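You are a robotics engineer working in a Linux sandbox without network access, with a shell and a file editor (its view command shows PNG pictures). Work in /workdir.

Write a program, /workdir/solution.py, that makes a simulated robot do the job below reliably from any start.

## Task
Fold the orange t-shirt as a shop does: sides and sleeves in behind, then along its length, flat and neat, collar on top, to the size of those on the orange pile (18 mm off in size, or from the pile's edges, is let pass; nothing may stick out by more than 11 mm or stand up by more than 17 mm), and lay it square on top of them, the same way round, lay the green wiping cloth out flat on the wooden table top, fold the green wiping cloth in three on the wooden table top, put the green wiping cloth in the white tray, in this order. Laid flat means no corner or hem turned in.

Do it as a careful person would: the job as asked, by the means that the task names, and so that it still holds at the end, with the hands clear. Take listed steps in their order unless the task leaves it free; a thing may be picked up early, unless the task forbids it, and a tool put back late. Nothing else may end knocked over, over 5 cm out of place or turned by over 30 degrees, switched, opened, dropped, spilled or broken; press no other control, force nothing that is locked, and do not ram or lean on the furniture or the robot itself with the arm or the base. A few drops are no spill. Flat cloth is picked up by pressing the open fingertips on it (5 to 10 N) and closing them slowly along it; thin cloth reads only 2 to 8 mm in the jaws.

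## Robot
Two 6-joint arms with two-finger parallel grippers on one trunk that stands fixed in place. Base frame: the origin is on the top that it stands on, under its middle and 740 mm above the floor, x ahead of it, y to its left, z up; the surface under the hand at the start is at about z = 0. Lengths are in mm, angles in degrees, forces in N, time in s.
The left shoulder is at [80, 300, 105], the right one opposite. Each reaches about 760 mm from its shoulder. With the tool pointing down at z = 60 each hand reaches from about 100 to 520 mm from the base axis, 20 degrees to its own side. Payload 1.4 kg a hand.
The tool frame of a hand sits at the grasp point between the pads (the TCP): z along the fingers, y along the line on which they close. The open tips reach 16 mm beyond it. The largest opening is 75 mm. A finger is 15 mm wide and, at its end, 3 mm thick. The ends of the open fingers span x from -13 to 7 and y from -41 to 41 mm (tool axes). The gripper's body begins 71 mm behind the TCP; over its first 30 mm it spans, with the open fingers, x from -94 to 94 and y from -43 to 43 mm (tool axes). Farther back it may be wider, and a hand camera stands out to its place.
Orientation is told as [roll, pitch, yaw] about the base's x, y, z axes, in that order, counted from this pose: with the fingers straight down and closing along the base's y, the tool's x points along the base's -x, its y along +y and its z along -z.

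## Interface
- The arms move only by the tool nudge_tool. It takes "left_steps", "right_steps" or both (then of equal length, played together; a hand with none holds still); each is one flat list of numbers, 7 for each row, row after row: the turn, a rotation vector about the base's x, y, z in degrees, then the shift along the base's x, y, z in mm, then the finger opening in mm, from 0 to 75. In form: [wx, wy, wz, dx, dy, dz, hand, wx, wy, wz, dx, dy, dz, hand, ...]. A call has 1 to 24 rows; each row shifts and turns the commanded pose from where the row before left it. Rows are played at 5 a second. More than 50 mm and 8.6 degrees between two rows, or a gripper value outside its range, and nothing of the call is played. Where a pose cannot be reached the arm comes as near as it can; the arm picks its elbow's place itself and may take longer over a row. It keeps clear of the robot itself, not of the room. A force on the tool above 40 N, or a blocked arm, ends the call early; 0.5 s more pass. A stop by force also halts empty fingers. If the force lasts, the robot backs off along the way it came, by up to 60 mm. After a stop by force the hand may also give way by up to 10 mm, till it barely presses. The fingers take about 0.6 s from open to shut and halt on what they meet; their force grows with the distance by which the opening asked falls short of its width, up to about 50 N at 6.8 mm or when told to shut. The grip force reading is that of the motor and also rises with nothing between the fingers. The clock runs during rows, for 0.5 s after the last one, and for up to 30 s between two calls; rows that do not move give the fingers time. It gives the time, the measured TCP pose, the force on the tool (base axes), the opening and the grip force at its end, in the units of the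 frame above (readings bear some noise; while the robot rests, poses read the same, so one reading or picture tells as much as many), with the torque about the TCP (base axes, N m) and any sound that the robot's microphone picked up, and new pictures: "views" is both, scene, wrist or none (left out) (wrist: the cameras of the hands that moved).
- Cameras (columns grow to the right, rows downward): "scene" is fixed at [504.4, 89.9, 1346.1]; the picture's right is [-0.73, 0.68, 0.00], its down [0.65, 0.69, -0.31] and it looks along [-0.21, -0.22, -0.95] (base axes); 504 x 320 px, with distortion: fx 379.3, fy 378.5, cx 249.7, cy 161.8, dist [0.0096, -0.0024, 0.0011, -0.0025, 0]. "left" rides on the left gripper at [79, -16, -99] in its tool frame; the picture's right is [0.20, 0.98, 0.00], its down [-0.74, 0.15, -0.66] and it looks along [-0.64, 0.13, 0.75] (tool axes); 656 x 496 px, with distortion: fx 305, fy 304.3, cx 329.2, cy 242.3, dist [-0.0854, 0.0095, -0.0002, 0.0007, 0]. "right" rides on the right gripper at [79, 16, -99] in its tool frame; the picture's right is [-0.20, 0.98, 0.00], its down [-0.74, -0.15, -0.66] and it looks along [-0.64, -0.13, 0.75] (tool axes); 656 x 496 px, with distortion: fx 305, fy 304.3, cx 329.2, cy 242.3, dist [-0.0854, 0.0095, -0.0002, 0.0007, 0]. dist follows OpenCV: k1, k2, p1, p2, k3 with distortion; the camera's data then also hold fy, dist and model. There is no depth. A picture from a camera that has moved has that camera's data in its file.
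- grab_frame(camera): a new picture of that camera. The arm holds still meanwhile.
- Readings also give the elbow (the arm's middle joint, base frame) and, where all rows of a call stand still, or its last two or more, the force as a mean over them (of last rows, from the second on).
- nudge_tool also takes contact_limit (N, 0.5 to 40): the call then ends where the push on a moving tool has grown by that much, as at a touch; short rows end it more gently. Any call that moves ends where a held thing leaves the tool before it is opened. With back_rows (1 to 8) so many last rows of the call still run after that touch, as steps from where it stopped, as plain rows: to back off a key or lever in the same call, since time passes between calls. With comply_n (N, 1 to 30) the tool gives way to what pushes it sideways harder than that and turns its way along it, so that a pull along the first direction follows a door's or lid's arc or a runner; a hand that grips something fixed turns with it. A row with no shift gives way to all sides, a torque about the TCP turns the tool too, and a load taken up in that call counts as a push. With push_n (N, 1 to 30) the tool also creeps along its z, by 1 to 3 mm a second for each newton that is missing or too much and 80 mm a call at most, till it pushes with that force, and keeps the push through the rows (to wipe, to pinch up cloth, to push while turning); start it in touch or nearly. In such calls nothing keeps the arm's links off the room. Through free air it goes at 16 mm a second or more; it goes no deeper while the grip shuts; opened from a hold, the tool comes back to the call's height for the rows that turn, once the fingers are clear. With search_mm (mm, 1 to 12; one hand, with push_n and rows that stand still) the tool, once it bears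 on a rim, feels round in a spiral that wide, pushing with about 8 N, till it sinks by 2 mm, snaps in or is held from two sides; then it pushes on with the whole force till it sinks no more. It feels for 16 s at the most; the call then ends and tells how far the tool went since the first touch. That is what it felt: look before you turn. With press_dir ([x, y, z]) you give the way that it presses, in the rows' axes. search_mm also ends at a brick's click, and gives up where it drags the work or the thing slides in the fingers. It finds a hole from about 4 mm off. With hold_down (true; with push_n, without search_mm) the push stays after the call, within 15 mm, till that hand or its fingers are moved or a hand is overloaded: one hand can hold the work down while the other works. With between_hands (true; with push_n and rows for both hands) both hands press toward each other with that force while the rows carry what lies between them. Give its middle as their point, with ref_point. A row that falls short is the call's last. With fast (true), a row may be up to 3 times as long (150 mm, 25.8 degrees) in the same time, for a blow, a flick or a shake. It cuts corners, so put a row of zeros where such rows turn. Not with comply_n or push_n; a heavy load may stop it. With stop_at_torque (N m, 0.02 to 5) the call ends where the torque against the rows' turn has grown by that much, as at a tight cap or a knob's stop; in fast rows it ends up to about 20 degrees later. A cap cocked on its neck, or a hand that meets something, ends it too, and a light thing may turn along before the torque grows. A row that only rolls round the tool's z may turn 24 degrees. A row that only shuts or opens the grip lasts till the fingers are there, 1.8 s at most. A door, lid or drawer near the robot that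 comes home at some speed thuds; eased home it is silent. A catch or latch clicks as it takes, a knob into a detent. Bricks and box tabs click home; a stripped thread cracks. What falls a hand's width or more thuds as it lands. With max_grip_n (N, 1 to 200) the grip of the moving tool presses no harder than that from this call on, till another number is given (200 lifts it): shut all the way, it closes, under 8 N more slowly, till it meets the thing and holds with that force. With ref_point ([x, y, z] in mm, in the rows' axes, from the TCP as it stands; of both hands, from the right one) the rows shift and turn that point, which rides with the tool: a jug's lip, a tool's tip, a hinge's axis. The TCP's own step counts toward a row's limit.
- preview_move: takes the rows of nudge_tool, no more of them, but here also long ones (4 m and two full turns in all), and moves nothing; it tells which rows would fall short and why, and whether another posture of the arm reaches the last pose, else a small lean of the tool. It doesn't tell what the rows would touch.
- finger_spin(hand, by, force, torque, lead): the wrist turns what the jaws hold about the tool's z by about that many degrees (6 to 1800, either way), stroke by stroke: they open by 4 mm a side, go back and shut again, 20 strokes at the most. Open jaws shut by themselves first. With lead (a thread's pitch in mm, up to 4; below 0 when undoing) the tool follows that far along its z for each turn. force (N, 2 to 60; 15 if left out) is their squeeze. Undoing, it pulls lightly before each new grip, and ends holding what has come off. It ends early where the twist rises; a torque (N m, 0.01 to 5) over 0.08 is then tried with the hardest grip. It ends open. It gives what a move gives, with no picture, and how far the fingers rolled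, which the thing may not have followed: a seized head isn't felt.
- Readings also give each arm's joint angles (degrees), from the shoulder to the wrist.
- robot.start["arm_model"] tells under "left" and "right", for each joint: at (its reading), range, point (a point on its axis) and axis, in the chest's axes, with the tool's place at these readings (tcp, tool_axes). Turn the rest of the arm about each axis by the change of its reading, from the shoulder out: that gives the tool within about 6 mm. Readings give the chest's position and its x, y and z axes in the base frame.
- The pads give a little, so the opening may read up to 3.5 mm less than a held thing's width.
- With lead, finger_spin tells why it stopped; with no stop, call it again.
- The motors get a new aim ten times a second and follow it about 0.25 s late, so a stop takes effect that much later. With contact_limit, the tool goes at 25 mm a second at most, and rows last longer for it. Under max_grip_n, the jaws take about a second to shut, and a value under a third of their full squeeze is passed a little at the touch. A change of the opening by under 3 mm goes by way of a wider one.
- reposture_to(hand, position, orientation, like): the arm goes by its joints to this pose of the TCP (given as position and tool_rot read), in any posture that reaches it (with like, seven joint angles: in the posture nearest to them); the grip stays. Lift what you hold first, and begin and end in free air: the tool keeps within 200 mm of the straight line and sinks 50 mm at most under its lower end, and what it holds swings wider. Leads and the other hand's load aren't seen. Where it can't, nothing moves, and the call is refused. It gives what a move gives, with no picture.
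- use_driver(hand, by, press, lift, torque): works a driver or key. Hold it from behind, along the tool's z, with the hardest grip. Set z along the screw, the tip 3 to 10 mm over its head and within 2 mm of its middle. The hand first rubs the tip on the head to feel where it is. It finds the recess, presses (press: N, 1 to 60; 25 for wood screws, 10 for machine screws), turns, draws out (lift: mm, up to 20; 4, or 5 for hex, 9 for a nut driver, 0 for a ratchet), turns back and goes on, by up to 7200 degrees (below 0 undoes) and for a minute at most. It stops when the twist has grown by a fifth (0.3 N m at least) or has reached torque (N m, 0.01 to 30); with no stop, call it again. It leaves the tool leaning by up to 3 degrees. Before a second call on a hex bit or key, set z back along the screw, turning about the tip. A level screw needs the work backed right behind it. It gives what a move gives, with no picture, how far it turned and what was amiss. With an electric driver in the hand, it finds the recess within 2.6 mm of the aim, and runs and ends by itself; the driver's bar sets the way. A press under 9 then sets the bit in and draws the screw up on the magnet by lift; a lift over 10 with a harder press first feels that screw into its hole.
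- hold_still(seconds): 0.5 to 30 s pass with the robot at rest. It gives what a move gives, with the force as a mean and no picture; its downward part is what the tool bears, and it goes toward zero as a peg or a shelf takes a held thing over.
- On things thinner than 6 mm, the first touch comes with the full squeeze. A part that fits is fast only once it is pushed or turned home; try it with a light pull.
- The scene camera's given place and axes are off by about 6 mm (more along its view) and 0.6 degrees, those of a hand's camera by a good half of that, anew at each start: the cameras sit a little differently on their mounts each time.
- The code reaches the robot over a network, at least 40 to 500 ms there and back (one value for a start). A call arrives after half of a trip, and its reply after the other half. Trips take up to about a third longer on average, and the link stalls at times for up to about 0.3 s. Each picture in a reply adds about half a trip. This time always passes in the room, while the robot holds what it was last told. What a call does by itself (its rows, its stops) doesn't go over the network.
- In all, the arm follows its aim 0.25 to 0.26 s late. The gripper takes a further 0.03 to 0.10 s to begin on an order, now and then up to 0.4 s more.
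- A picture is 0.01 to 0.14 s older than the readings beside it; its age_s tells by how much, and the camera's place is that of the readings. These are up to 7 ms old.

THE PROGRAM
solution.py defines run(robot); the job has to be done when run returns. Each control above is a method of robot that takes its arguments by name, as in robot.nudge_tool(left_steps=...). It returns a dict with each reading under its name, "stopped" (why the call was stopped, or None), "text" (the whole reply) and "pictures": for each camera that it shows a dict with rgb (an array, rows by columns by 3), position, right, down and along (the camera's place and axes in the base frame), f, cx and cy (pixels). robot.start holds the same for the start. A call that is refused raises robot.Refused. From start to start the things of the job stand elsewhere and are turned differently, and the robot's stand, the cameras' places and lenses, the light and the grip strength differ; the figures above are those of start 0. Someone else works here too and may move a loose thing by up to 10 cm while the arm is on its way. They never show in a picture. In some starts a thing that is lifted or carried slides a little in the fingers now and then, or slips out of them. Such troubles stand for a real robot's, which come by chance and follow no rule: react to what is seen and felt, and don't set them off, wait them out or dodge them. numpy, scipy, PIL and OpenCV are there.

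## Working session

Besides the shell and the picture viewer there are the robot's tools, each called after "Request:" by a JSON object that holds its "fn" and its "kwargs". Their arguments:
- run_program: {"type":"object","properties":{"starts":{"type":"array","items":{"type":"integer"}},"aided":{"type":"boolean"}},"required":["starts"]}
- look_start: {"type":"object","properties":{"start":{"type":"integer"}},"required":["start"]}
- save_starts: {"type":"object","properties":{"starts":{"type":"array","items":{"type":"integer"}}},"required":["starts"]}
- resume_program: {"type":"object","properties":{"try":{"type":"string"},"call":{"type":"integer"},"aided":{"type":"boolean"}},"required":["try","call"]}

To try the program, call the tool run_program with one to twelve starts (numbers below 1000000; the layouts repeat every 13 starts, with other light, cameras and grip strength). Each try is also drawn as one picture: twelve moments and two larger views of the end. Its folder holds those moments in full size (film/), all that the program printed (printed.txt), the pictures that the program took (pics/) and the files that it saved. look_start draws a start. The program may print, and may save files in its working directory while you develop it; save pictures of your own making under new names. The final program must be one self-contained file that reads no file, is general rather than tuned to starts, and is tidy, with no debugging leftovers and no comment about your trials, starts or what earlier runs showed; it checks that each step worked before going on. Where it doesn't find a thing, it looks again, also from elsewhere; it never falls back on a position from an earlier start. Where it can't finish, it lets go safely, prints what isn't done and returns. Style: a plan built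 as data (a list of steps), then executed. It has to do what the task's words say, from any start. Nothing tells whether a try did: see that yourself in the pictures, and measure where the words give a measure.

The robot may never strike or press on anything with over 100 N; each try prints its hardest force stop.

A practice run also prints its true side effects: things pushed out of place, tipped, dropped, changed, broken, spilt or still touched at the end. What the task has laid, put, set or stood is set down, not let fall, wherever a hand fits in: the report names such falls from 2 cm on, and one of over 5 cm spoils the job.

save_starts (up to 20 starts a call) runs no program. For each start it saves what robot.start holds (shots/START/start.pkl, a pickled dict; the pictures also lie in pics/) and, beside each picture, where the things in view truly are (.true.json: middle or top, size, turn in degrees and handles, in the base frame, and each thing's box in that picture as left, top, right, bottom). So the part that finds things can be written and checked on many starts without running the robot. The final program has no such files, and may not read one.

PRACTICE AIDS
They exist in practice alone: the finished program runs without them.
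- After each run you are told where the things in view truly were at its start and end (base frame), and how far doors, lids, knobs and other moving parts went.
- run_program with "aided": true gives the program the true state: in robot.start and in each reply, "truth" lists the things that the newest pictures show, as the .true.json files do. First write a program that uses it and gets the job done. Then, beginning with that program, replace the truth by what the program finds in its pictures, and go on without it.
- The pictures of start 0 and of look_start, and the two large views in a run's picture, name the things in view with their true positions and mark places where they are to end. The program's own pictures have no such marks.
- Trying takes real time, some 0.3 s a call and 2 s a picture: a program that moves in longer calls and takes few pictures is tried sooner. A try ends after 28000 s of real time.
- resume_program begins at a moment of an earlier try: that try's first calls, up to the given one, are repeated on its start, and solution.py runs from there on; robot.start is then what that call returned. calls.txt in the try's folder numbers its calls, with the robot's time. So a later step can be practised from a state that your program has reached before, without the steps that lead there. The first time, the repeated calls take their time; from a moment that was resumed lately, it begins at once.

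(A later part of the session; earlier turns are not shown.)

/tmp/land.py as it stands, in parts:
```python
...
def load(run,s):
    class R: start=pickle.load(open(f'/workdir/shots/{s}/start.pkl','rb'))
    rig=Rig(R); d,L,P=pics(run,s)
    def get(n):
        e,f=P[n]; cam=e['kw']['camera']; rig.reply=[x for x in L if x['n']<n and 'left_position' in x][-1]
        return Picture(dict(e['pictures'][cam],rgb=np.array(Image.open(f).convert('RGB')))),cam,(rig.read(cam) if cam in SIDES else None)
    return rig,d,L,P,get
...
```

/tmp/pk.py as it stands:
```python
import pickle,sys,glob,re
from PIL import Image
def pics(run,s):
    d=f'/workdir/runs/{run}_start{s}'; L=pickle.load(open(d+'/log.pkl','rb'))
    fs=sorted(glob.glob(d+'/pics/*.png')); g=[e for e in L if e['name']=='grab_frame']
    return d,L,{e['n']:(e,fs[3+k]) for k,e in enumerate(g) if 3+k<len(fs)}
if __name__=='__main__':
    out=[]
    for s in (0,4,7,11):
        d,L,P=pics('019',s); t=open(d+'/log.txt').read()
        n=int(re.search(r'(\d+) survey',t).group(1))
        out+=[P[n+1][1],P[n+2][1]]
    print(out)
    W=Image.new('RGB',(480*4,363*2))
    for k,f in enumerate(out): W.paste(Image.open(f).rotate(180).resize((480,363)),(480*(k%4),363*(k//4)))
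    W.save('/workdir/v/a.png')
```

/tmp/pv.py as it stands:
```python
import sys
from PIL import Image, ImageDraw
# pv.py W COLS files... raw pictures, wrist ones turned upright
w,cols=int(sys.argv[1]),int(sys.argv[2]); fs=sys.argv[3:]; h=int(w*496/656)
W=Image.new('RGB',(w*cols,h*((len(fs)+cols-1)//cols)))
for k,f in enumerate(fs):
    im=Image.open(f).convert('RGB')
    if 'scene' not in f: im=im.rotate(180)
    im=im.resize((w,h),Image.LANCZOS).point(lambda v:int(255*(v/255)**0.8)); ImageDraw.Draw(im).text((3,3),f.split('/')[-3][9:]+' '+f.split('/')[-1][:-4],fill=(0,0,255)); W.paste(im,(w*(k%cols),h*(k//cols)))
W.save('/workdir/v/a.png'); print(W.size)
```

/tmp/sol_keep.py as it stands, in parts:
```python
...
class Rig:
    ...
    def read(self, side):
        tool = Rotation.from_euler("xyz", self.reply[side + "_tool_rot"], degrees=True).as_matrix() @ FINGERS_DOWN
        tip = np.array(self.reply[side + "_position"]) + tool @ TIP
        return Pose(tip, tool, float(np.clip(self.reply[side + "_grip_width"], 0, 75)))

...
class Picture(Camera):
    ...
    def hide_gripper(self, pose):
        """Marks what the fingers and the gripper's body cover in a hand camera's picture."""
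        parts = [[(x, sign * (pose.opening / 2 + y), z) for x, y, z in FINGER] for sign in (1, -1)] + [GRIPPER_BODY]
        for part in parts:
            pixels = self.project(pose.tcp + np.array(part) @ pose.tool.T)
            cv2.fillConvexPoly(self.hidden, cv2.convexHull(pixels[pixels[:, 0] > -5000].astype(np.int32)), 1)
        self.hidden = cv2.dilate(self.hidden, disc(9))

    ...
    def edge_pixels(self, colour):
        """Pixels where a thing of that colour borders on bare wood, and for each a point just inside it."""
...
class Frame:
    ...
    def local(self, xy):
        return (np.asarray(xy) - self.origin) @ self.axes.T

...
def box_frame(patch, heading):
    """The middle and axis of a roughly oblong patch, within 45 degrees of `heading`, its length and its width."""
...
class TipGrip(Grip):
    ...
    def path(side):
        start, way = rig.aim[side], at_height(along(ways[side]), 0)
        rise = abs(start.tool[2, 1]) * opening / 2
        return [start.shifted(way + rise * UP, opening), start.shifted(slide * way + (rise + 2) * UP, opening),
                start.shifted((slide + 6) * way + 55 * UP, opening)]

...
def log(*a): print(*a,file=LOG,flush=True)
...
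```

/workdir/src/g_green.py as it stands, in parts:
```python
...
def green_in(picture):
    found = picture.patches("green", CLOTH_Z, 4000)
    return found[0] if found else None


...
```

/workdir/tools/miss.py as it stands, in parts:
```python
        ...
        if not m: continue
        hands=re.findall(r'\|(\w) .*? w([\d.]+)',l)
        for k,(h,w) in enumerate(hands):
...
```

View /workdir/v/a.png

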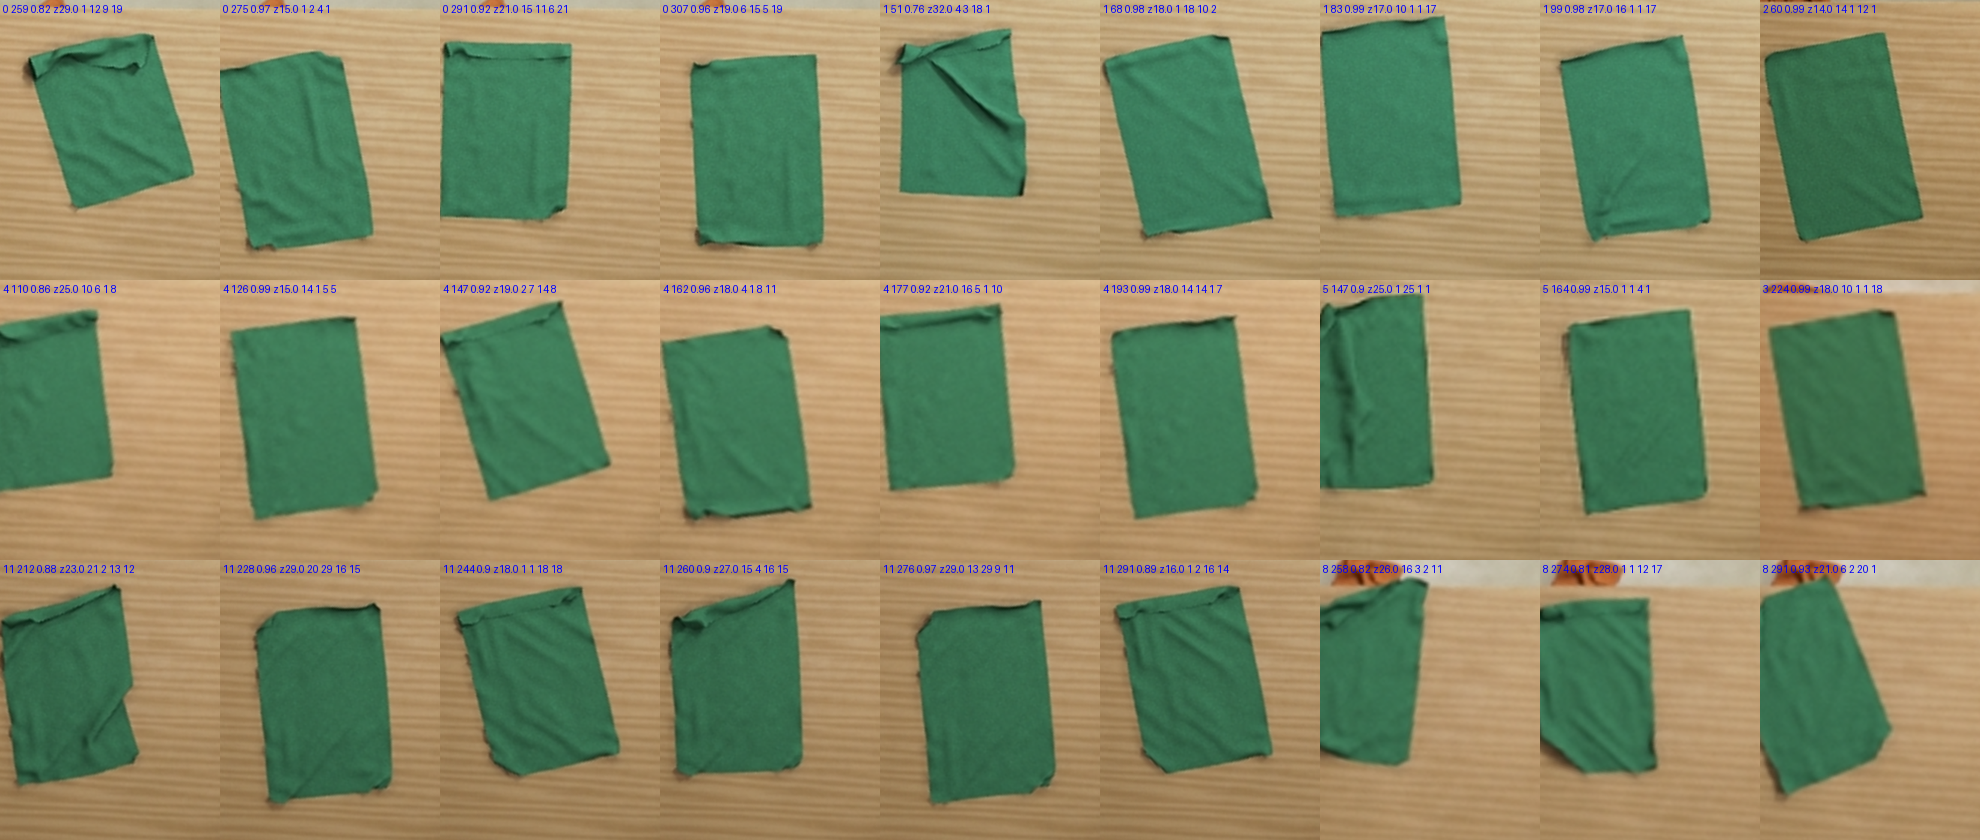

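```bash
cd /workdir; for s in 2 4; do grep -A14 -m1 "STEP put" runs/023_start$s/log.txt | cut -c1-260; done; grep -B3 -A3 "STEP bring" runs/023_start2/log.txt | cut -c1-250| head -20;  grep -A34 -m1 "STEP put" runs/023_start0/log.txt | cut -c1-230 | grep -v "^TRUTH" | grep -E "block|edge|held|jaws|drag|free|beyond|settled|carry"
```

```text
STEP put the green cloth in the tray call 91 t 139.5
TRUTH 93 141.5 {'centre': [392.0, -212.0, 8.0], 'top_z': 41.0, 'own_corners': [[424.0, -81.0, 13.0], [480.0, -324.0, 1.0], [389.0, -325.0, 24.0], [345.0, -111.0, 9.0]], 'lies_open': 0.34}
not found the tray
TRUTH 95 143.6 {'centre': [392.0, -212.0, 8.0], 'top_z': 41.0, 'own_corners': [[424.0, -81.0, 13.0], [480.0, -324.0, 1.0], [389.0, -325.0, 24.0], [345.0, -111.0, 9.0]], 'lies_open': 0.34}
 97 survey   t=148.6 |l [257.5 309.8 199.8] err[-2.5 10.  -0.2] rot[ 0.3  0.6 -1. ] F[-1.4  0.8 -0.9] w23.6 |r [337.2 120.8  57.9] err[0.  0.2 4.6] rot[ 0.5 -0.1 -0.2] F[-2.2 -3.8 -1.3] w60.2 
block right [244.8 223.1  19. ] gp [0. 0.] [23.3 25.6 -5.9  1.3  1.7  2.8] 0.6 [([258.0, 222.0, 13.0], 109.0), ([573.0, 213.0, 31.0], 93.0), ([573.0, 219.0, 10.0], 91.0)]
100 above    t=151.6 |l [305.2 -94.7  56.4] err[-2.6 12.2  6.3] rot[-0.2  0.1 -1. ] F[-2.   3.1 -1.5] w40.0 |r [ 359.6 -335.2   46.1] err[ 4.7  0.4 -1.7] rot[-0.6  0.1  0. ] F[ 1.7 -1.  -0.1] w40.2 
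edge left CornerGrip [315.9 -96.9] None bite 28 head 12 tilt (6, 5) normal 102 fit 0.0 [ 0.   0.  -3.4 -1.4  1.3  0. ]
SETBACK the cloth is not where it was seen
TRUTH 104 154.8 {'centre': [392.0, -212.0, 8.0], 'top_z': 41.0, 'own_corners': [[424.0, -81.0, 13.0], [480.0, -324.0, 1.0], [389.0, -325.0, 24.0], [345.0, -111.0, 9.0]], 'lies_open': 0.34}
not found the tray
TRUTH 106 157.0 {'centre': [392.0, -212.0, 8.0], 'top_z': 41.0, 'own_corners': [[424.0, -81.0, 13.0], [480.0, -324.0, 1.0], [389.0, -325.0, 24.0], [345.0, -111.0, 9.0]], 'lies_open': 0.34}
beyond the tray 430 [244.8 223.1  19. ] [1.01, 1.01]
oblong 0.33 30 [-62.4  45.5] 11 141 248 [17.9  0.9 25.1  8.3 26.2]
STEP put the green cloth in the tray call 106 t 157.0
STEP put the green cloth in the tray call 220 t 378.7
TRUTH 222 381.2 {'centre': [375.0, -231.0, 4.0], 'top_z': 21.0, 'own_corners': [[477.0, -329.0, 14.0], [401.0, -93.0, 5.0], [314.0, -115.0, 7.0], [358.0, -351.0, 15.0]], 'lies_open': 0.37}
not found the tray
TRUTH 224 383.5 {'centre': [375.0, -231.0, 4.0], 'top_z': 21.0, 'own_corners': [[477.0, -329.0, 14.0], [401.0, -93.0, 5.0], [314.0, -115.0, 7.0], [358.0, -351.0, 15.0]], 'lies_open': 0.37}
226 survey   t=388.6 |l [256.3 296.4 199.2] err[-3.7 -3.5 -0.8] rot[-0.5  0.3 -0.6] F[-0.4 -0.7 -0.5] w24.4 |r [344.1 147.1  62.1] err[-3.8  1.6  8.4] rot[ 0.6 -0.1 -0.2] F[-1.1  0.   0.3] w60.0 
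block right [266.9 257.2  12.9] gp [0. 0.] [ 1.3 10.3 -5.3  1.8  1.7 -0.7] 0.79 [([267.0, 240.0, 13.0], -77.0), ([566.0, 133.0, 31.0], 94.0), ([566.0, 139.0, 10.0], 91.0)]
229 above    t=392.0 |l [ 302.7 -110.3   52.5] err[0.1 1.7 3. ] rot[-0.4  0.2 -0.3] F[-2.4  2.7 -1.4] w40.3 |r [ 365.1 -339.2   48.4] err[0.5 0.3 1.2] rot[-0.5  0.5  0.1] F[ 2.9 -0.1  0.4] w40.2 
edge left CornerGrip [ 310.1 -101.6] None bite 28 head 15 tilt (6, 5) normal 105 fit 0.0 [ 0.   0.  -3.5 -1.2  1.3 -0. ]
SETBACK the cloth is not where it was seen
TRUTH 233 396.4 {'centre': [375.0, -231.0, 4.0], 'top_z': 21.0, 'own_corners': [[477.0, -329.0, 14.0], [401.0, -93.0, 5.0], [314.0, -115.0, 7.0], [358.0, -351.0, 15.0]], 'lies_open': 0.37}
not found the tray
TRUTH 235 398.7 {'centre': [375.0, -231.0, 4.0], 'top_z': 21.0, 'own_corners': [[477.0, -329.0, 14.0], [401.0, -93.0, 5.0], [314.0, -115.0, 7.0], [358.0, -351.0, 15.0]], 'lies_open': 0.37}
beyond the tray 458 [266.9 257.5  13. ] [1.06, 1.06]
oblong 0.33 30 [-64.   45.3] 15 137 251 [11.2  4.5  5.9 11.   9.8]
STEP put the green cloth in the tray call 235 t 398.7
oblong 0.33 30 [119.9  21.2] 15 137 250 [12.8  3.  23.   6.2 25.1]
oblong 0.33 30 [119.9  21.2] 15 137 250 [12.8  3.  23.   6.2 25.1]
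oblong 0.33 30 [119.9  21.2] 15 137 250 [12.8  3.  23.   6.2 25.1]
STEP bring the green cloth within reach of both hands call 81 t 122.3
 83 slid     t=126.5 |r [ 521.9 -206.8    6.2] err[0. 0. 0.] rot[0. 0. 0.] F[2.3 1.6 0.4] w0.0 stopped in row 5 (right hand): the force on the tool passed its limit at 40 N (the readings are from after the stop); the commanded pose is now the measure
SETBACK stopped in row 5 (right hand): the force on the tool passed its limit at 40 N (the readings are from after the stop); the commanded pose is now the measured one
TRUTH 87 130.6 {'centre': [573.0, -198.0, 8.0], 'top_z': 41.0, 'own_corners': [[596.0, -65.0, 13.0], [666.0, -306.0, 1.0], [577.0, -312.0, 23.0], [519.0, -100.0, 8.0]], 'lies_open': 0.34}
oblong 0.33 30 [117.5  22. ] 15 140 249 [15.3  2.3 25.1  6.  26.1]
oblong 0.33 30 [117.5  22. ] 15 140 249 [15.3  2.3 25.1  6.  26.1]
STEP bring the green cloth within reach of both hands call 87 t 130.6
 89 slid     t=137.3 |r [ 312.5 -222.4   54.1] err[-1.5 -1.4 -4. ] rot[-0.2  1.1  0.2] F[-0.7 -0.7 -1.7] w0.0 
TRUTH 91 139.5 {'centre': [392.0, -212.0, 8.0], 'top_z': 41.0, 'own_corners': [[424.0, -81.0, 13.0], [480.0, -324.0, 1.0], [389.0, -325.0, 24.0], [345.0, -111.0, 9.0]], 'lies_open': 0.34}
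oblong 0.33 30 [-62.7  45.4] 12 141 248 [17.5  0.8 26.2  8.5 25.4]
block right [248.  269.7 -15. ] gp [0. 0.] [-14.5   7.2  -4.4  -1.5   1.6   2.1] 0.92 [([265.0, 266.0, 13.0], 76.0), ([554.0, 129.0, 31.0], 83.0), ([557.0, 143.0, 10.0], 80.0)]
edge left CornerGrip [328.9 -97.9] None bite 28 head 7 tilt (0, 10) normal 97 fit 1.0 [-18.5  17.2  -7.2  -2.8   3.9   0.8]
edge right CornerGrip [ 360.7 -350.9] [ 363.7 -350.9] bite 28 head 7 tilt (0, 0) normal -83 fit 1.0 [-19.9   1.   -0.4   0.6  -2.4   0.8]
347 held     t=538.6 |l [ 351.3 -151.1   19.6] err[ 0.3 -8.1  4.9] rot[-2.2 -0.2 -0.3] F[ 2.1 -2.8  2.9] w2.3 |r [ 379.7 -322.8   12.8] err[-0.4  1.4  1.1] rot[ 0.5  0.1 -0.2] F[0.1 1.  0.2] w2.3 
jaws {'left': array([-36.7, 105.5]), 'right': array([ -36.7, -105.5])} hang 108
348 carry    t=540.9 |l [ 412.8 -126.7  145.1] err[ -2.    2.1 -17.3] rot[ 2.   1.  -0.3] F[-0.6  0.8 -1.2] w2.3 |r [ 443.8 -322.2  158.3] err[-1.5 -0.3 -4.2] rot[ 0.7  1.4 -0. ] F[-0.7  0.  -1.9] w2.3 
drag 0
350 carry    t=545.4 |l [346.6 336.8 126.2] err[-4.1 -1.   0.4] rot[ 0.  -0.1 -0. ] F[-1.7 -0.8  0. ] w2.3 |r [293.7 132.2 135.9] err[-2.4 -1.7  7.4] rot[ 0.6 -0.4  0.1] F[-2.2 -4.3 -2.8] w2.3 
351 carry    t=548.2 |l [246.2 363.7  20.3] err[ 0.3 -2.1 -0.3] rot[-0.1  0.4  0.4] F[ 2.2 -0.6  0.3] w2.3 |r [195.  161.8  34.3] err[ 3.6 -0.2 10.4] rot[ 1.3 -0.6  0.1] F[1.5 1.  0.6] w2.3 
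352 settled  t=549.0 |l [245.1 364.2  20.2] err[-0.  -1.8 -0.4] rot[-0.1  0.4  0.4] F[ 2.4 -0.2 -0.3] w2.3 |r [191.8 161.3  31.8] err[ 3.8 -1.6  7.9] rot[ 0.9 -0.4  0.2] F[-0.1 -0.3  0.1] w2.3 
354 free     t=551.5 |l [246.2 378.6  70.6] err[-2.5 -1.  -4.9] rot[-0.5  0.7  0.4] F[-0.3 -0.6 -1.5] w22.3 |r [186.2 145.4  71.8] err[ 1.9 -4.  -7.1] rot[-1.3  0.3  0.3] F[-0.5 -1.9 -2.3] w21.9 
```

```bash
cd /workdir; python3 tools/tops.py 023 245 8 50,700,-480,420 0:328,332,340-376 1:119,123,135-169 2:81,87,91 4:216,220 5:183,187,200-224
```

```text
(1960, 704)
```

View /workdir/v/a.png

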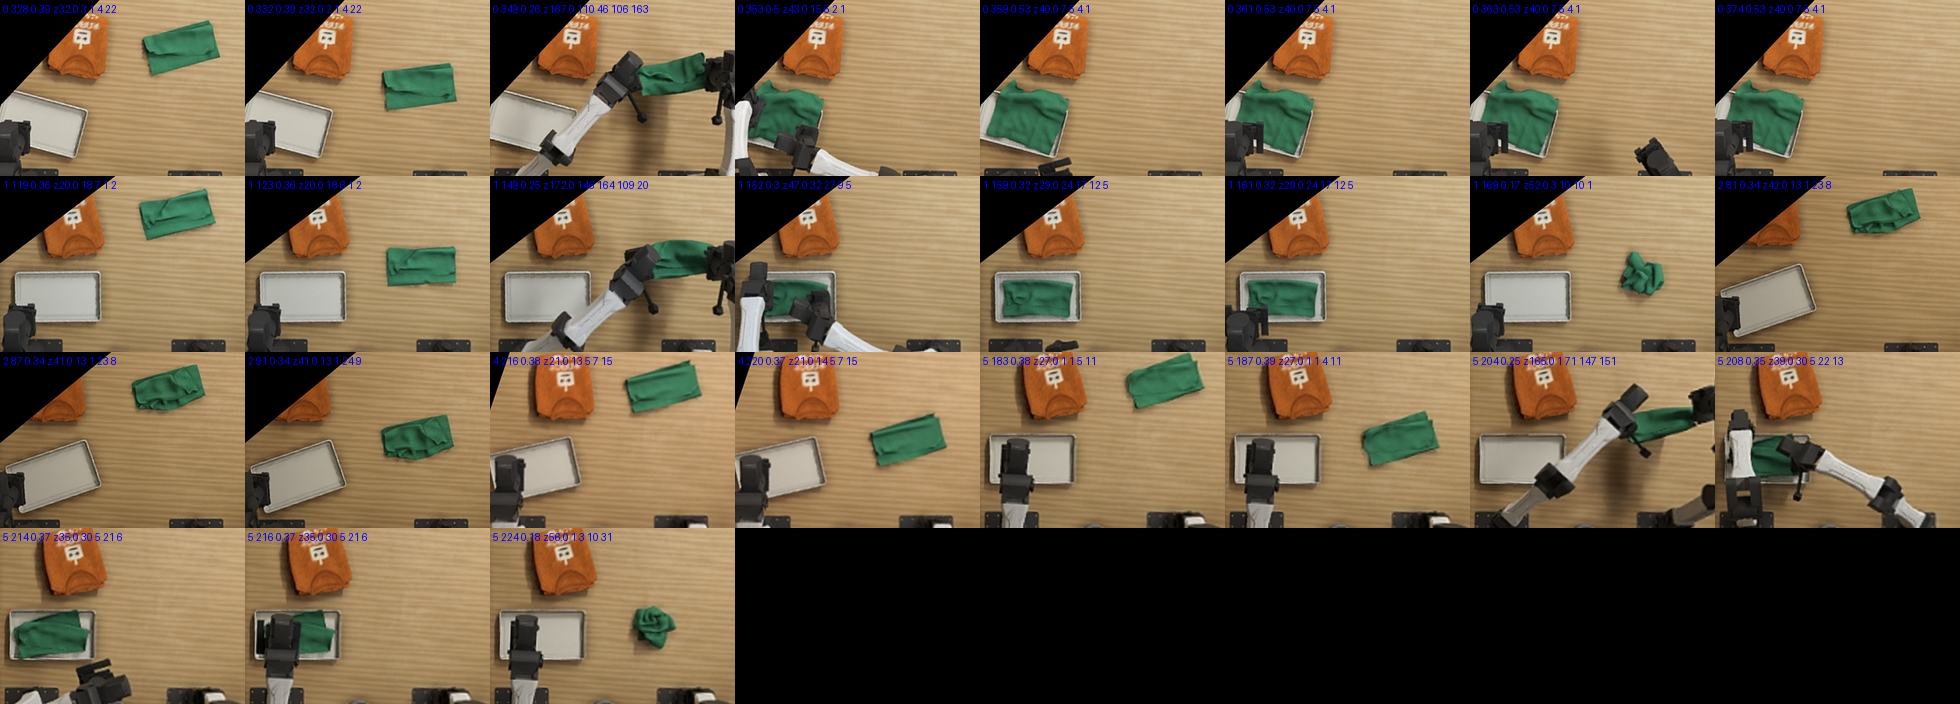

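```bash
cd /workdir; for s in 1 5; do grep -A60 -m1 "STEP put" runs/023_start$s/log.txt | cut -c1-230 | grep -E "^edge|held|MISS|beyond" | head -8; done; cat > /tmp/an/ep.py <<'E'
import sys; sys.path.insert(0,'/tmp')
from land import *
cells=[]
for a in sys.argv[3:]:
    s,n=map(int,a.split(':')); rig,d,L,P,get=load(sys.argv[1],s); n=min(k for k in P if k>=n); pic,cam,h=get(n)
    if h is not None: pic.hide_gripper(h)
    px,_=pic.edge_pixels(sys.argv[2]); im=pic.rgb.copy(); im[pic.hidden>0]//=2
    for x,y in px.astype(int): im[y,x]=(255,0,255)
    cells.append(Image.fromarray(im).rotate(180).resize((480,363)))
W=Image.new('RGB',(480*min(4,len(cells)),363*(-(-len(cells)//4))))
for k,im in enumerate(cells): W.paste(im,(480*(k%4),363*(k//4)))
W.save('/workdir/v/a.png')
E
grep -B2 "SETBACK the cloth is not" runs/023_start{0,2,4}/log.txt | grep -E "above|edge" | cut -c1-170 | tail -14;  python3 /tmp/an/ep.py 023 green 2:101 4:230 0:344 5:197
```

```text
edge left CornerGrip [ 329.5 -102.2] [ 329.7 -102.3] bite 28 head 2 tilt (3, 10) normal 92 fit 0.98 [10.   4.7 -5.6 -2.7  2.5 -0.3]
edge right CornerGrip [ 340.  -352.8] [ 340.1 -353.3] bite 28 head 2 tilt (0, 0) normal -88 fit 1.0 [ -3.8 -11.3  -2.8   1.5   0.4  -1.3]
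138 held     t=220.2 |l [ 321.6 -135.8   20.9] err[ 0.7 -0.7  6.6] rot[-1.1 -0.  -0.1] F[-1.9  2.1 -0.8] w1.9 |r [ 342.3 -312.4   12.3] err[-0.5  1.6  0.9] rot[0.5 0.6 0.1] F[-1.7  0.2 -0.3] w3.4 
MISS ['left']
edge left CornerGrip [ 329.7 -102.3] [ 329.7 -104.8] bite 32 head 2 tilt (3, 10) normal 92 fit 0.99 [12.8 12.  -6.1 -1.7  2.6  3.7]
147 held     t=230.6 |l [ 316.5 -148.9   20.3] err[-1.8 -0.1  5.8] rot[-0.4 -0.3 -0.3] F[-2.8  4.4 -1.4] w2.2 
beyond the tray -10 [259.  206.4   0.8] [1.03, 0.95]
edge right TipGrip [ 288.8 -140.2] [ 289.9 -138.5] bite 37.0 head 35 tilt (0, 0) normal 125 fit 0.59 [ -1.6 -15.2  -5.   -3.5  -2.4  -2.1]
edge left CornerGrip [ 299.2 -112.3] None bite 28 head 19 tilt (6, 5) normal 109 fit 0.94 [ 5.4  4.2 -4.7  2.9  3.8 -1.7]
edge right CornerGrip [ 383.2 -354.4] [ 383.3 -354.5] bite 28 head 19 tilt (0, 0) normal -71 fit 0.96 [17.   7.5 -5.1 -1.3  2.1 -0.8]
202 held     t=338.3 |l [ 305.1 -139.2   16.6] err[2.  3.8 2.3] rot[-0.2 -0.3 -0.1] F[-1.9  3.6 -0.9] w3.5 |r [ 350.  -335.2    9.3] err[-7.1  0.4 -2.2] rot[ 0.8  1.9 -0.5] F[-0.5 -0.2 -0.3] w3.1 
beyond the tray -2 [301.9 239.4   2.3] [1.13, 0.55]
edge right TipGrip [ 339.9 -256.3] [ 340.9 -257.7] bite 39.0 head -11 tilt (0, 0) normal -101 fit 0.88 [ 17.4   6.3 -12.3   5.9   0.5  -3. ]
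230 held     t=384.2 |r [ 327.3 -228.6    9.6] err[-3.3 -2.9 -1.7] rot[ 0.1  0.5 -0. ] F[-0.3 -0.6 -0.9] w3.0 
edge right TipGrip [ 299.8 -298.4] [ 302.8 -297.9] bite 59.0 head 10 tilt (0, 0) normal 100 fit 0.94 [13.2 -2.  -6.8 -5.   2.4 -0.2]
242 held     t=404.0 |r [ 293.4 -354.     6.4] err[-6.4  0.  -4.6] rot[ 0.3  1.  -0.1] F[-0.6 -0.2 -0.9] w4.0 
runs/023_start2/log.txt-432 above    t=617.3 |l [ 389.  -220.6   53.1] err[-4.3 -1.4  1. ] rot[-0.1 -0.1 -0.7] F[-4.   3.1 -2. ] w53.9 
runs/023_start2/log.txt-edge left TipGrip [ 405.6 -207.4] None bite 44.0 head -46 tilt (39, 0) normal 44 fit 0.0 [ 0.   0.  -5.  -0.4  3.4 -0. ]
runs/023_start4/log.txt-229 above    t=392.0 |l [ 302.7 -110.3   52.5] err[0.1 1.7 3. ] rot[-0.4  0.2 -0.3] F[-2.4  2.7 -1.4] w40.3 |r [ 365.1 -339.2   48.4] err[0.5 0.3 
runs/023_start4/log.txt-edge left CornerGrip [ 310.1 -101.6] None bite 28 head 15 tilt (6, 5) normal 105 fit 0.0 [ 0.   0.  -3.5 -1.2  1.3 -0. ]
runs/023_start4/log.txt-244 above    t=412.4 |l [ 300.7 -112.1   51. ] err[-2.2 -0.6  1.4] rot[-0.3  0.1 -0.1] F[ 0.6 -0.6 -1.1] w39.3 |r [ 365.6 -341.4   45.2] err[ 1.4 
runs/023_start4/log.txt-edge left CornerGrip [ 310.5 -101.1] None bite 28 head 15 tilt (6, 5) normal 105 fit 0.0 [ 0.   0.  -3.5 -1.2  1.3  0. ]
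runs/023_start4/log.txt-259 above    t=432.4 |l [ 299.  -109.2   52.9] err[-3.3  2.6  3.3] rot[-0.3  0.3 -0.3] F[-0.8 -0.3  0.5] w39.5 |r [ 364.4 -341.    45.7] err[ 0.2 
runs/023_start4/log.txt-edge left CornerGrip [ 309.8 -101.3] None bite 28 head 15 tilt (6, 5) normal 105 fit 0.0 [ 0.   0.  -3.4 -1.2  1.3  0. ]
runs/023_start4/log.txt-274 above    t=452.6 |l [ 297.7 -110.    51.4] err[-5.3  1.5  1.9] rot[-0.1  0.2 -0.4] F[-2.1  3.3 -2.2] w39.8 |r [ 365.8 -339.    45.4] err[ 1.7 
runs/023_start4/log.txt-edge left CornerGrip [ 310.5 -101.1] None bite 28 head 15 tilt (6, 5) normal 105 fit 0.0 [ 0.   0.  -3.4 -1.1  1.3 -0. ]
runs/023_start4/log.txt-289 above    t=472.7 |l [ 296.7 -108.3   48.4] err[-5.6  3.4 -1.1] rot[ 0.1  0.2 -0.4] F[-3.1  2.9 -1.9] w39.9 |r [ 367.1 -343.2   45.7] err[ 2.6 
runs/023_start4/log.txt-edge left CornerGrip [ 309.8 -101.3] None bite 28 head 15 tilt (6, 5) normal 105 fit 0.0 [ 0.   0.  -3.4 -1.1  1.3 -0. ]
runs/023_start4/log.txt-353 above    t=575.9 |l [ 295.6 -201.2   42.4] err[ 3.4  3.  -9.3] rot[0.9 0.4 0. ] F[-0.3  1.7 -1.2] w42.7 
runs/023_start4/log.txt-edge left TipGrip [ 295.4 -193. ] None bite 33.0 head -17 tilt (39, 0) normal 73 fit 0.51 [-34.4   3.4  -9.4   3.2   4.3  -2.6]
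```

View /workdir/v/a.png

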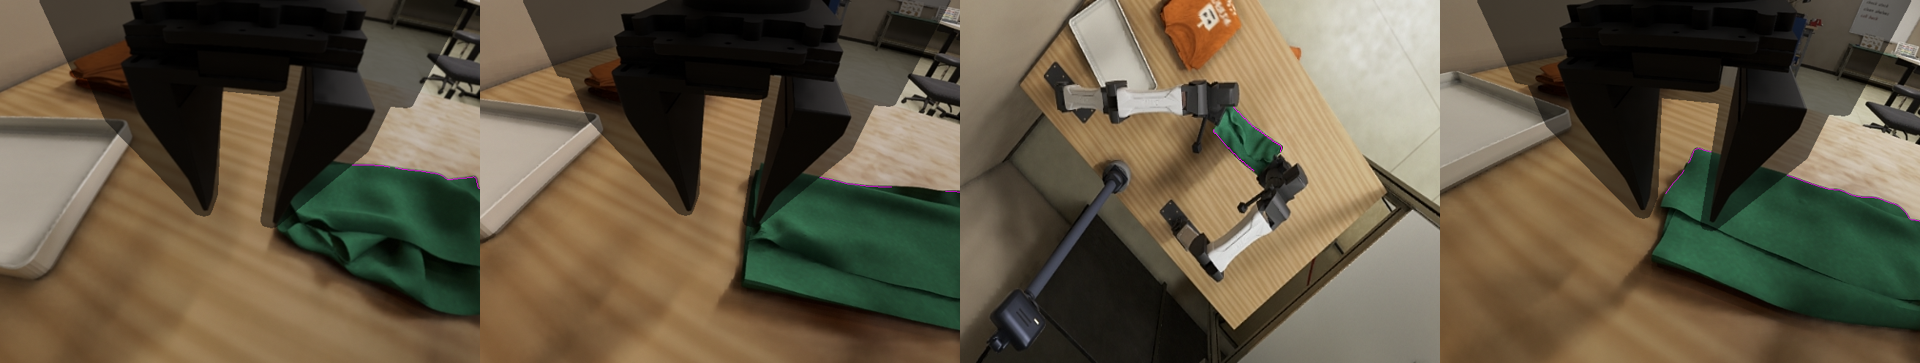

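```bash
cd /workdir; cat > /tmp/an/fold3.py <<'E'
import sys,ast,glob; sys.path.insert(0,'/tmp')
from land import *
exec(open('/workdir/src/g_green.py').read())
for run in sys.argv[1:]:
  for dd in sorted(glob.glob(f'/workdir/runs/{run}_start*')):
    s=int(dd.split('start')[1]); t=open(dd+'/log.txt').read()
    if 'STEP fold the green' not in t: continue
    rig,d,L,P,get=load(run,s); on=False; T=None; held=None; w=''
    for l in t.splitlines():
        if l.startswith('TRUTH'): T=(int(l.split()[1]),ast.literal_eval(l[l.index('{'):]))
        if l.startswith('STEP') and on:
            on=False; T1=T; pic=get(T[0])[0]; c=green_in(pic); F,ln,wd=box_frame(c,10)
            C0=np.array(T0[1]['own_corners']); C=np.array(T[1]['own_corners']); o=np.argsort(C0[:,0]); near,far=o[:2],o[2:]
            near=near[np.argsort(-C0[near,1])]; far=far[np.argsort(-C0[far,1])]
            off=F.local(C[far,:2])[:,1].mean()
            ctr=F.local(np.array(T[1]['centre'][:2]))
            print(run,s,T[0],'len',round(ln),'w',round(wd),'open',T[1]['lies_open'],'z',T[1]['top_z'],'held',held,w,'| top',(F.local(C[near,:2])-ctr).round().tolist(),C[near,2],'bottom',(F.local(C[far,:2])-ctr).round().tolist(),'moved',(C[far,:2]-C0[far,:2]).mean(0))
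        if l.startswith('STEP fold the green'): on=True; T0=T
        if l.startswith('held at'): held=l.split()[-1]
        if ' held ' in l and on and 'held at' not in l: w=re.findall(r' w([\d.]+)',l)
E
python3 /tmp/an/fold3.py 022 023; grep -h -B6 "SETBACK right hand out" runs/023_start{0,3,10}/log.txt | grep -E "lay|way|carry|taut" | cut -c1-220 | tail -12
```

```text
022 1 156 len 130 w 255 open 0.35 z 22.0 held 38 ['2.8', '2.6'] | top [[-27.0, 122.0], [-32.0, -123.0]] [5. 4.] bottom [[54.0, 130.0], [60.0, -120.0]] moved [-19.   7.]
022 6 347 len 136 w 251 open 0.37 z 25.0 held 35 ['2.6', '2.7'] | top [[-41.0, 102.0], [-48.0, -126.0]] [20. 11.] bottom [[76.0, 126.0], [55.0, -123.0]] moved [-4. -1.]
022 6 547 len 131 w 249 open 0.35 z 23.0 held 35 ['3.6', '7.1'] | top [[-49.0, 124.0], [-51.0, -124.0]] [12.  5.] bottom [[59.0, 123.0], [55.0, -129.0]] moved [-4.5 -6. ]
022 9 546 len 137 w 252 open 0.38 z 21.0 held 35 ['1.8'] | top [[-40.0, 120.0], [-42.0, -117.0]] [ 6. 18.] bottom [[52.0, 112.0], [66.0, -124.0]] moved [-11.  10.]
023 0 328 len 144 w 255 open 0.39 z 32.0 held 40 ['2.5', '2.2'] | top [[8.0, 124.0], [-43.0, -111.0]] [ 4. 22.] bottom [[60.0, 130.0], [70.0, -126.0]] moved [-22.5  22.5]
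023 1 119 len 141 w 254 open 0.36 z 20.0 held 39 ['2.9', '1.8'] | top [[-22.0, 118.0], [-39.0, -118.0]] [18.  7.] bottom [[54.0, 129.0], [62.0, -126.0]] moved [-17.5  11. ]
023 2 81 len 137 w 250 open 0.34 z 42.0 held 33 ['2.9', '2.5'] | top [[-28.0, 108.0], [-25.0, -111.0]] [ 8. 23.] bottom [[57.0, 123.0], [61.0, -129.0]] moved [-19.5   7. ]
023 4 216 len 137 w 253 open 0.38 z 21.0 held 36 ['2.4', '2.2'] | top [[-29.0, 128.0], [-48.0, -110.0]] [ 7. 15.] bottom [[61.0, 129.0], [73.0, -122.0]] moved [-8. 14.]
023 5 183 len 142 w 258 open 0.38 z 27.0 held 35 ['1.8', '2.2'] | top [[-8.0, 136.0], [-59.0, -91.0]] [ 5. 11.] bottom [[60.0, 123.0], [73.0, -123.0]] moved [0.5 3. ]
taut 191 187
241 carry    t=410.3 |l [ 327.8 -169.2  376.6] err[-0.9 -4.8 -4.4] rot[-0.5  0.6 -0.4] F[-0.7 -2.7 -0.7] w2.5 |r [ 337.9 -359.8  387.2] err[-6.2 11.1  6.2] rot[1.  0.4 1.2] F[0.5 1.6 0.4] w2.7 
taut 207 191
242 carry    t=411.2 |l [ 324.4 -174.7  379.5] err[ -4.2 -10.3  -1.5] rot[-1.7  0.7 -1.5] F[ 1.3 -2.5 -0.8] w2.5 |r [ 337.4 -368.5  386.6] err[-7.9 18.3  5.6] rot[2.8 0.3 2.5] F[-0.7  4.9 -1.4] w2.7 
taut 223 194
243 carry    t=414.4 |l [ 248.3 -189.7  376.7] err[0. 0. 0.] rot[0. 0. 0.] F[ 1.7 -4.2 -0.3] w2.5 |r [ 274.7 -379.7  389.1] err[0. 0. 0.] rot[0. 0. 0.] F[-0.7  4.7 -2.4] w2.7  right hand out of reach, approached as far a
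 72 carry    t=134.3 |l [ 313.2 -159.6  377.3] err[ 0.2 -0.  -3.7] rot[ 0.6  1.  -0.2] F[ 0.   1.2 -1.6] w1.9 |r [ 344.8 -312.   380.6] err[-0.5 -0.3 -0.4] rot[ 0.1  0.8 -0.3] F[ 0.5 -0.7  2.1] w2.3 
 73 carry    t=135.2 |l [ 313.3 -159.9  377.7] err[ 0.3 -0.3 -3.3] rot[ 0.4  1.  -0.3] F[-0.7 -0.2 -0.3] w1.9 |r [ 344.2 -322.4  383.8] err[-4.4  4.9  2.8] rot[0.5 0.1 0.6] F[-0.5  2.3  0.3] w2.3 
taut 171 165
 74 carry    t=136.2 |l [ 311.5 -165.3  381.5] err[-1.5 -5.7  0.5] rot[-0.9  0.8 -1.1] F[ 0.9 -1.5 -1.7] w1.9 |r [ 345.6 -329.6  383.3] err[-6.4 13.3  2.3] rot[2.3 0.3 2.1] F[-0.6  3.3 -1.9] w2.3 
taut 187 168
 75 carry    t=139.8 |l [ 226.2 -197.6  376.2] err[0. 0. 0.] rot[0. 0. 0.] F[ 2.7 -8.4  3.4] w1.9 |r [ 269.7 -365.1  387.5] err[0. 0. 0.] rot[0. 0. 0.] F[-0.3  5.5 -2.4] w2.3  right hand out of reach, approached as far a
```

```bash
cd /workdir; for s in 0 5 4; do grep -A24 -m1 "STEP fold the green" runs/023_start$s/log.txt | grep -E "^ ?[0-9]+ (held|carry|settled|free)|^lay" | cut -c1-200; done; python3 /tmp/pv.py 330 6 $(for s in 0 5 4; do ls runs/023_start$s/w_*_f{out,laid,freed}.png | sort; done)
```

```text
314 held     t=497.8 |l [ 292.4 -200.6   16.2] err[-2.7 -0.4  1.1] rot[-0.1  0.2  0.1] F[-1.1 -0.4  1.4] w2.5 |r [ 294.6 -347.3    7.9] err[-2.6 -0.8 -3.1] rot[-0.1  0.9 -0.1] F[ 0.8  0.2 -1.6] w2.2 
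lay slant 0 width 146 {'left': array([-87.,  -2.]), 'right': array([-83.,  -7.])}
315 carry    t=502.2 |l [ 636.7 -179.   100.4] err[-6.1 -0.4 -0. ] rot[ 0.2  0.7 -0.1] F[-3.4  3.  -0.2] w2.5 |r [ 640.8 -336.8  108.5] err[-4.1 -1.8  8.1] rot[0.1 0.1 0.2] F[-2.   1.1  0.8] w2.2 
319 carry    t=505.3 |l [ 555.9 -182.    34.8] err[4.1 1.  7.5] rot[-0.7 -1.  -0. ] F[-2.4  3.3 -0.2] w2.5 |r [ 555.8 -340.6   24. ] err[ 1.8 -1.4 -3.4] rot[-0.2  1.  -0.2] F[ 2.9 -1.5  0.4] w2.2 
320 settled  t=506.1 |l [ 554.5 -183.    32.7] err[6.8 0.1 5.3] rot[-0.8 -1.1  0.3] F[ 2.2 -2.7  1.2] w2.5 |r [ 553.  -340.3   23.8] err[ 0.7 -1.  -3.5] rot[-0.2  1.2 -0.1] F[ 2.2 -1.2  0. ] w2.2 
321 settled  t=506.8 |l [ 552.3 -182.8   33. ] err[7.2 0.4 5.6] rot[-0.7 -1.3  0.2] F[ 3.3 -2.8  1.2] w2.5 |r [ 553.  -340.3   23.7] err[-0.4 -1.  -3.6] rot[-0.2  1.2 -0.1] F[ 1.8 -0.6 -0.3] w2.2 
324 free     t=509.4 |l [ 516.2 -164.9   64.7] err[ -1.3   4.1 -17.7] rot[ 1.3  0.9 -0. ] F[ 0.4 -0.6 -0.7] w24.5 |r [ 526.  -356.4   72.6] err[-1.3 -0.3 -9.7] rot[ 0.3  1.3 -0.5] F[-1.6  0.4 -1.1] w2
171 held     t=296.1 |l [ 276.6 -184.3   10.6] err[-4.8 -1.1 -4.1] rot[ 0.3  0.3 -0.4] F[ 1.1 -2.4 -0.1] w1.8 |r [ 308.9 -374.     9.6] err[-3.1 -1.3 -1.5] rot[-0.1  0.3 -0.2] F[-1.   0.7 -0.5] w2.2 
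lay slant 0 width 192 {'left': array([-85.,   4.]), 'right': array([-79.,  -2.])}
172 carry    t=300.6 |l [ 631.4 -143.   104.1] err[-4.1 -0.8 -3.5] rot[ 0.2  1.1 -0.1] F[-2.9  0.9 -0.5] w1.8 |r [ 662.7 -343.4  112.1] err[-4.9 -1.9  4.5] rot[0.6 0.3 0.3] F[-4.3  1.9 -1.5] w2.1 
176 carry    t=304.1 |l [ 540.1 -151.7   29.8] err[1.9 0.4 1.9] rot[-0.4 -0.3 -0.6] F[ 2.3 -2.1 -1. ] w1.8 |r [ 569.3 -351.7   23. ] err[-1.  -0.3 -4.9] rot[ 0.2  1.1 -0.4] F[ 3.2 -1.4  0.8] w2.1 
179 free     t=307.0 |l [ 511.8 -136.2   67.7] err[  1.9   3.2 -15.1] rot[ 0.9  0.8 -0.3] F[ 0.5 -0.6 -0.9] w24.5 |r [ 544.  -370.3   70.6] err[ -1.2  -0.8 -12.2] rot[ 0.2  1.5 -0.2] F[-1.1  0.1 -1.4]
202 held     t=353.1 |l [ 276.  -187.9   18.4] err[-3.7 -3.4  3.7] rot[-0.4  0.2 -0.3] F[-2.7  4.6 -1.5] w2.4 |r [ 316.  -364.9    8.6] err[-1.8  0.2 -2.6] rot[ 0.5  0.5 -0.2] F[-0.1  0.1 -1.2] w2.2 
lay slant 0 width 185 {'left': array([-85.,   7.]), 'right': array([-75.,  -3.])}
203 carry    t=357.6 |l [ 620.  -135.3  109.3] err[-4.7 -2.2  5.5] rot[-0.3  0.3 -0.3] F[-4.   2.1 -0.3] w2.3 |r [ 664.2 -322.5  110.2] err[-0.5  1.   6.5] rot[ 0.2 -0.6  0.3] F[-3.2  1.5 -0.8] w2.2 
207 carry    t=361.3 |l [ 533.3 -147.2   35. ] err[ 2.2 -1.6  7.8] rot[-0.9 -0.7 -0.2] F[ 2.1 -3.2  0.5] w2.3 |r [ 572.4 -335.1   23.2] err[ 1.3  1.  -4.1] rot[-0.2  0.9 -0.3] F[ 2.8 -1.5  0.4] w2.2 
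210 free     t=364.3 |l [ 503.5 -131.4   69.8] err[  1.1   2.5 -12.4] rot[ 0.8  0.9 -0.1] F[ 1.2 -0.1  0. ] w24.4 |r [ 546.5 -353.5   74.1] err[-0.   1.6 -8.2] rot[ 0.   0.9 -0.5] F[ 2.  -0.1  0.1] w2
(1980, 747)
```

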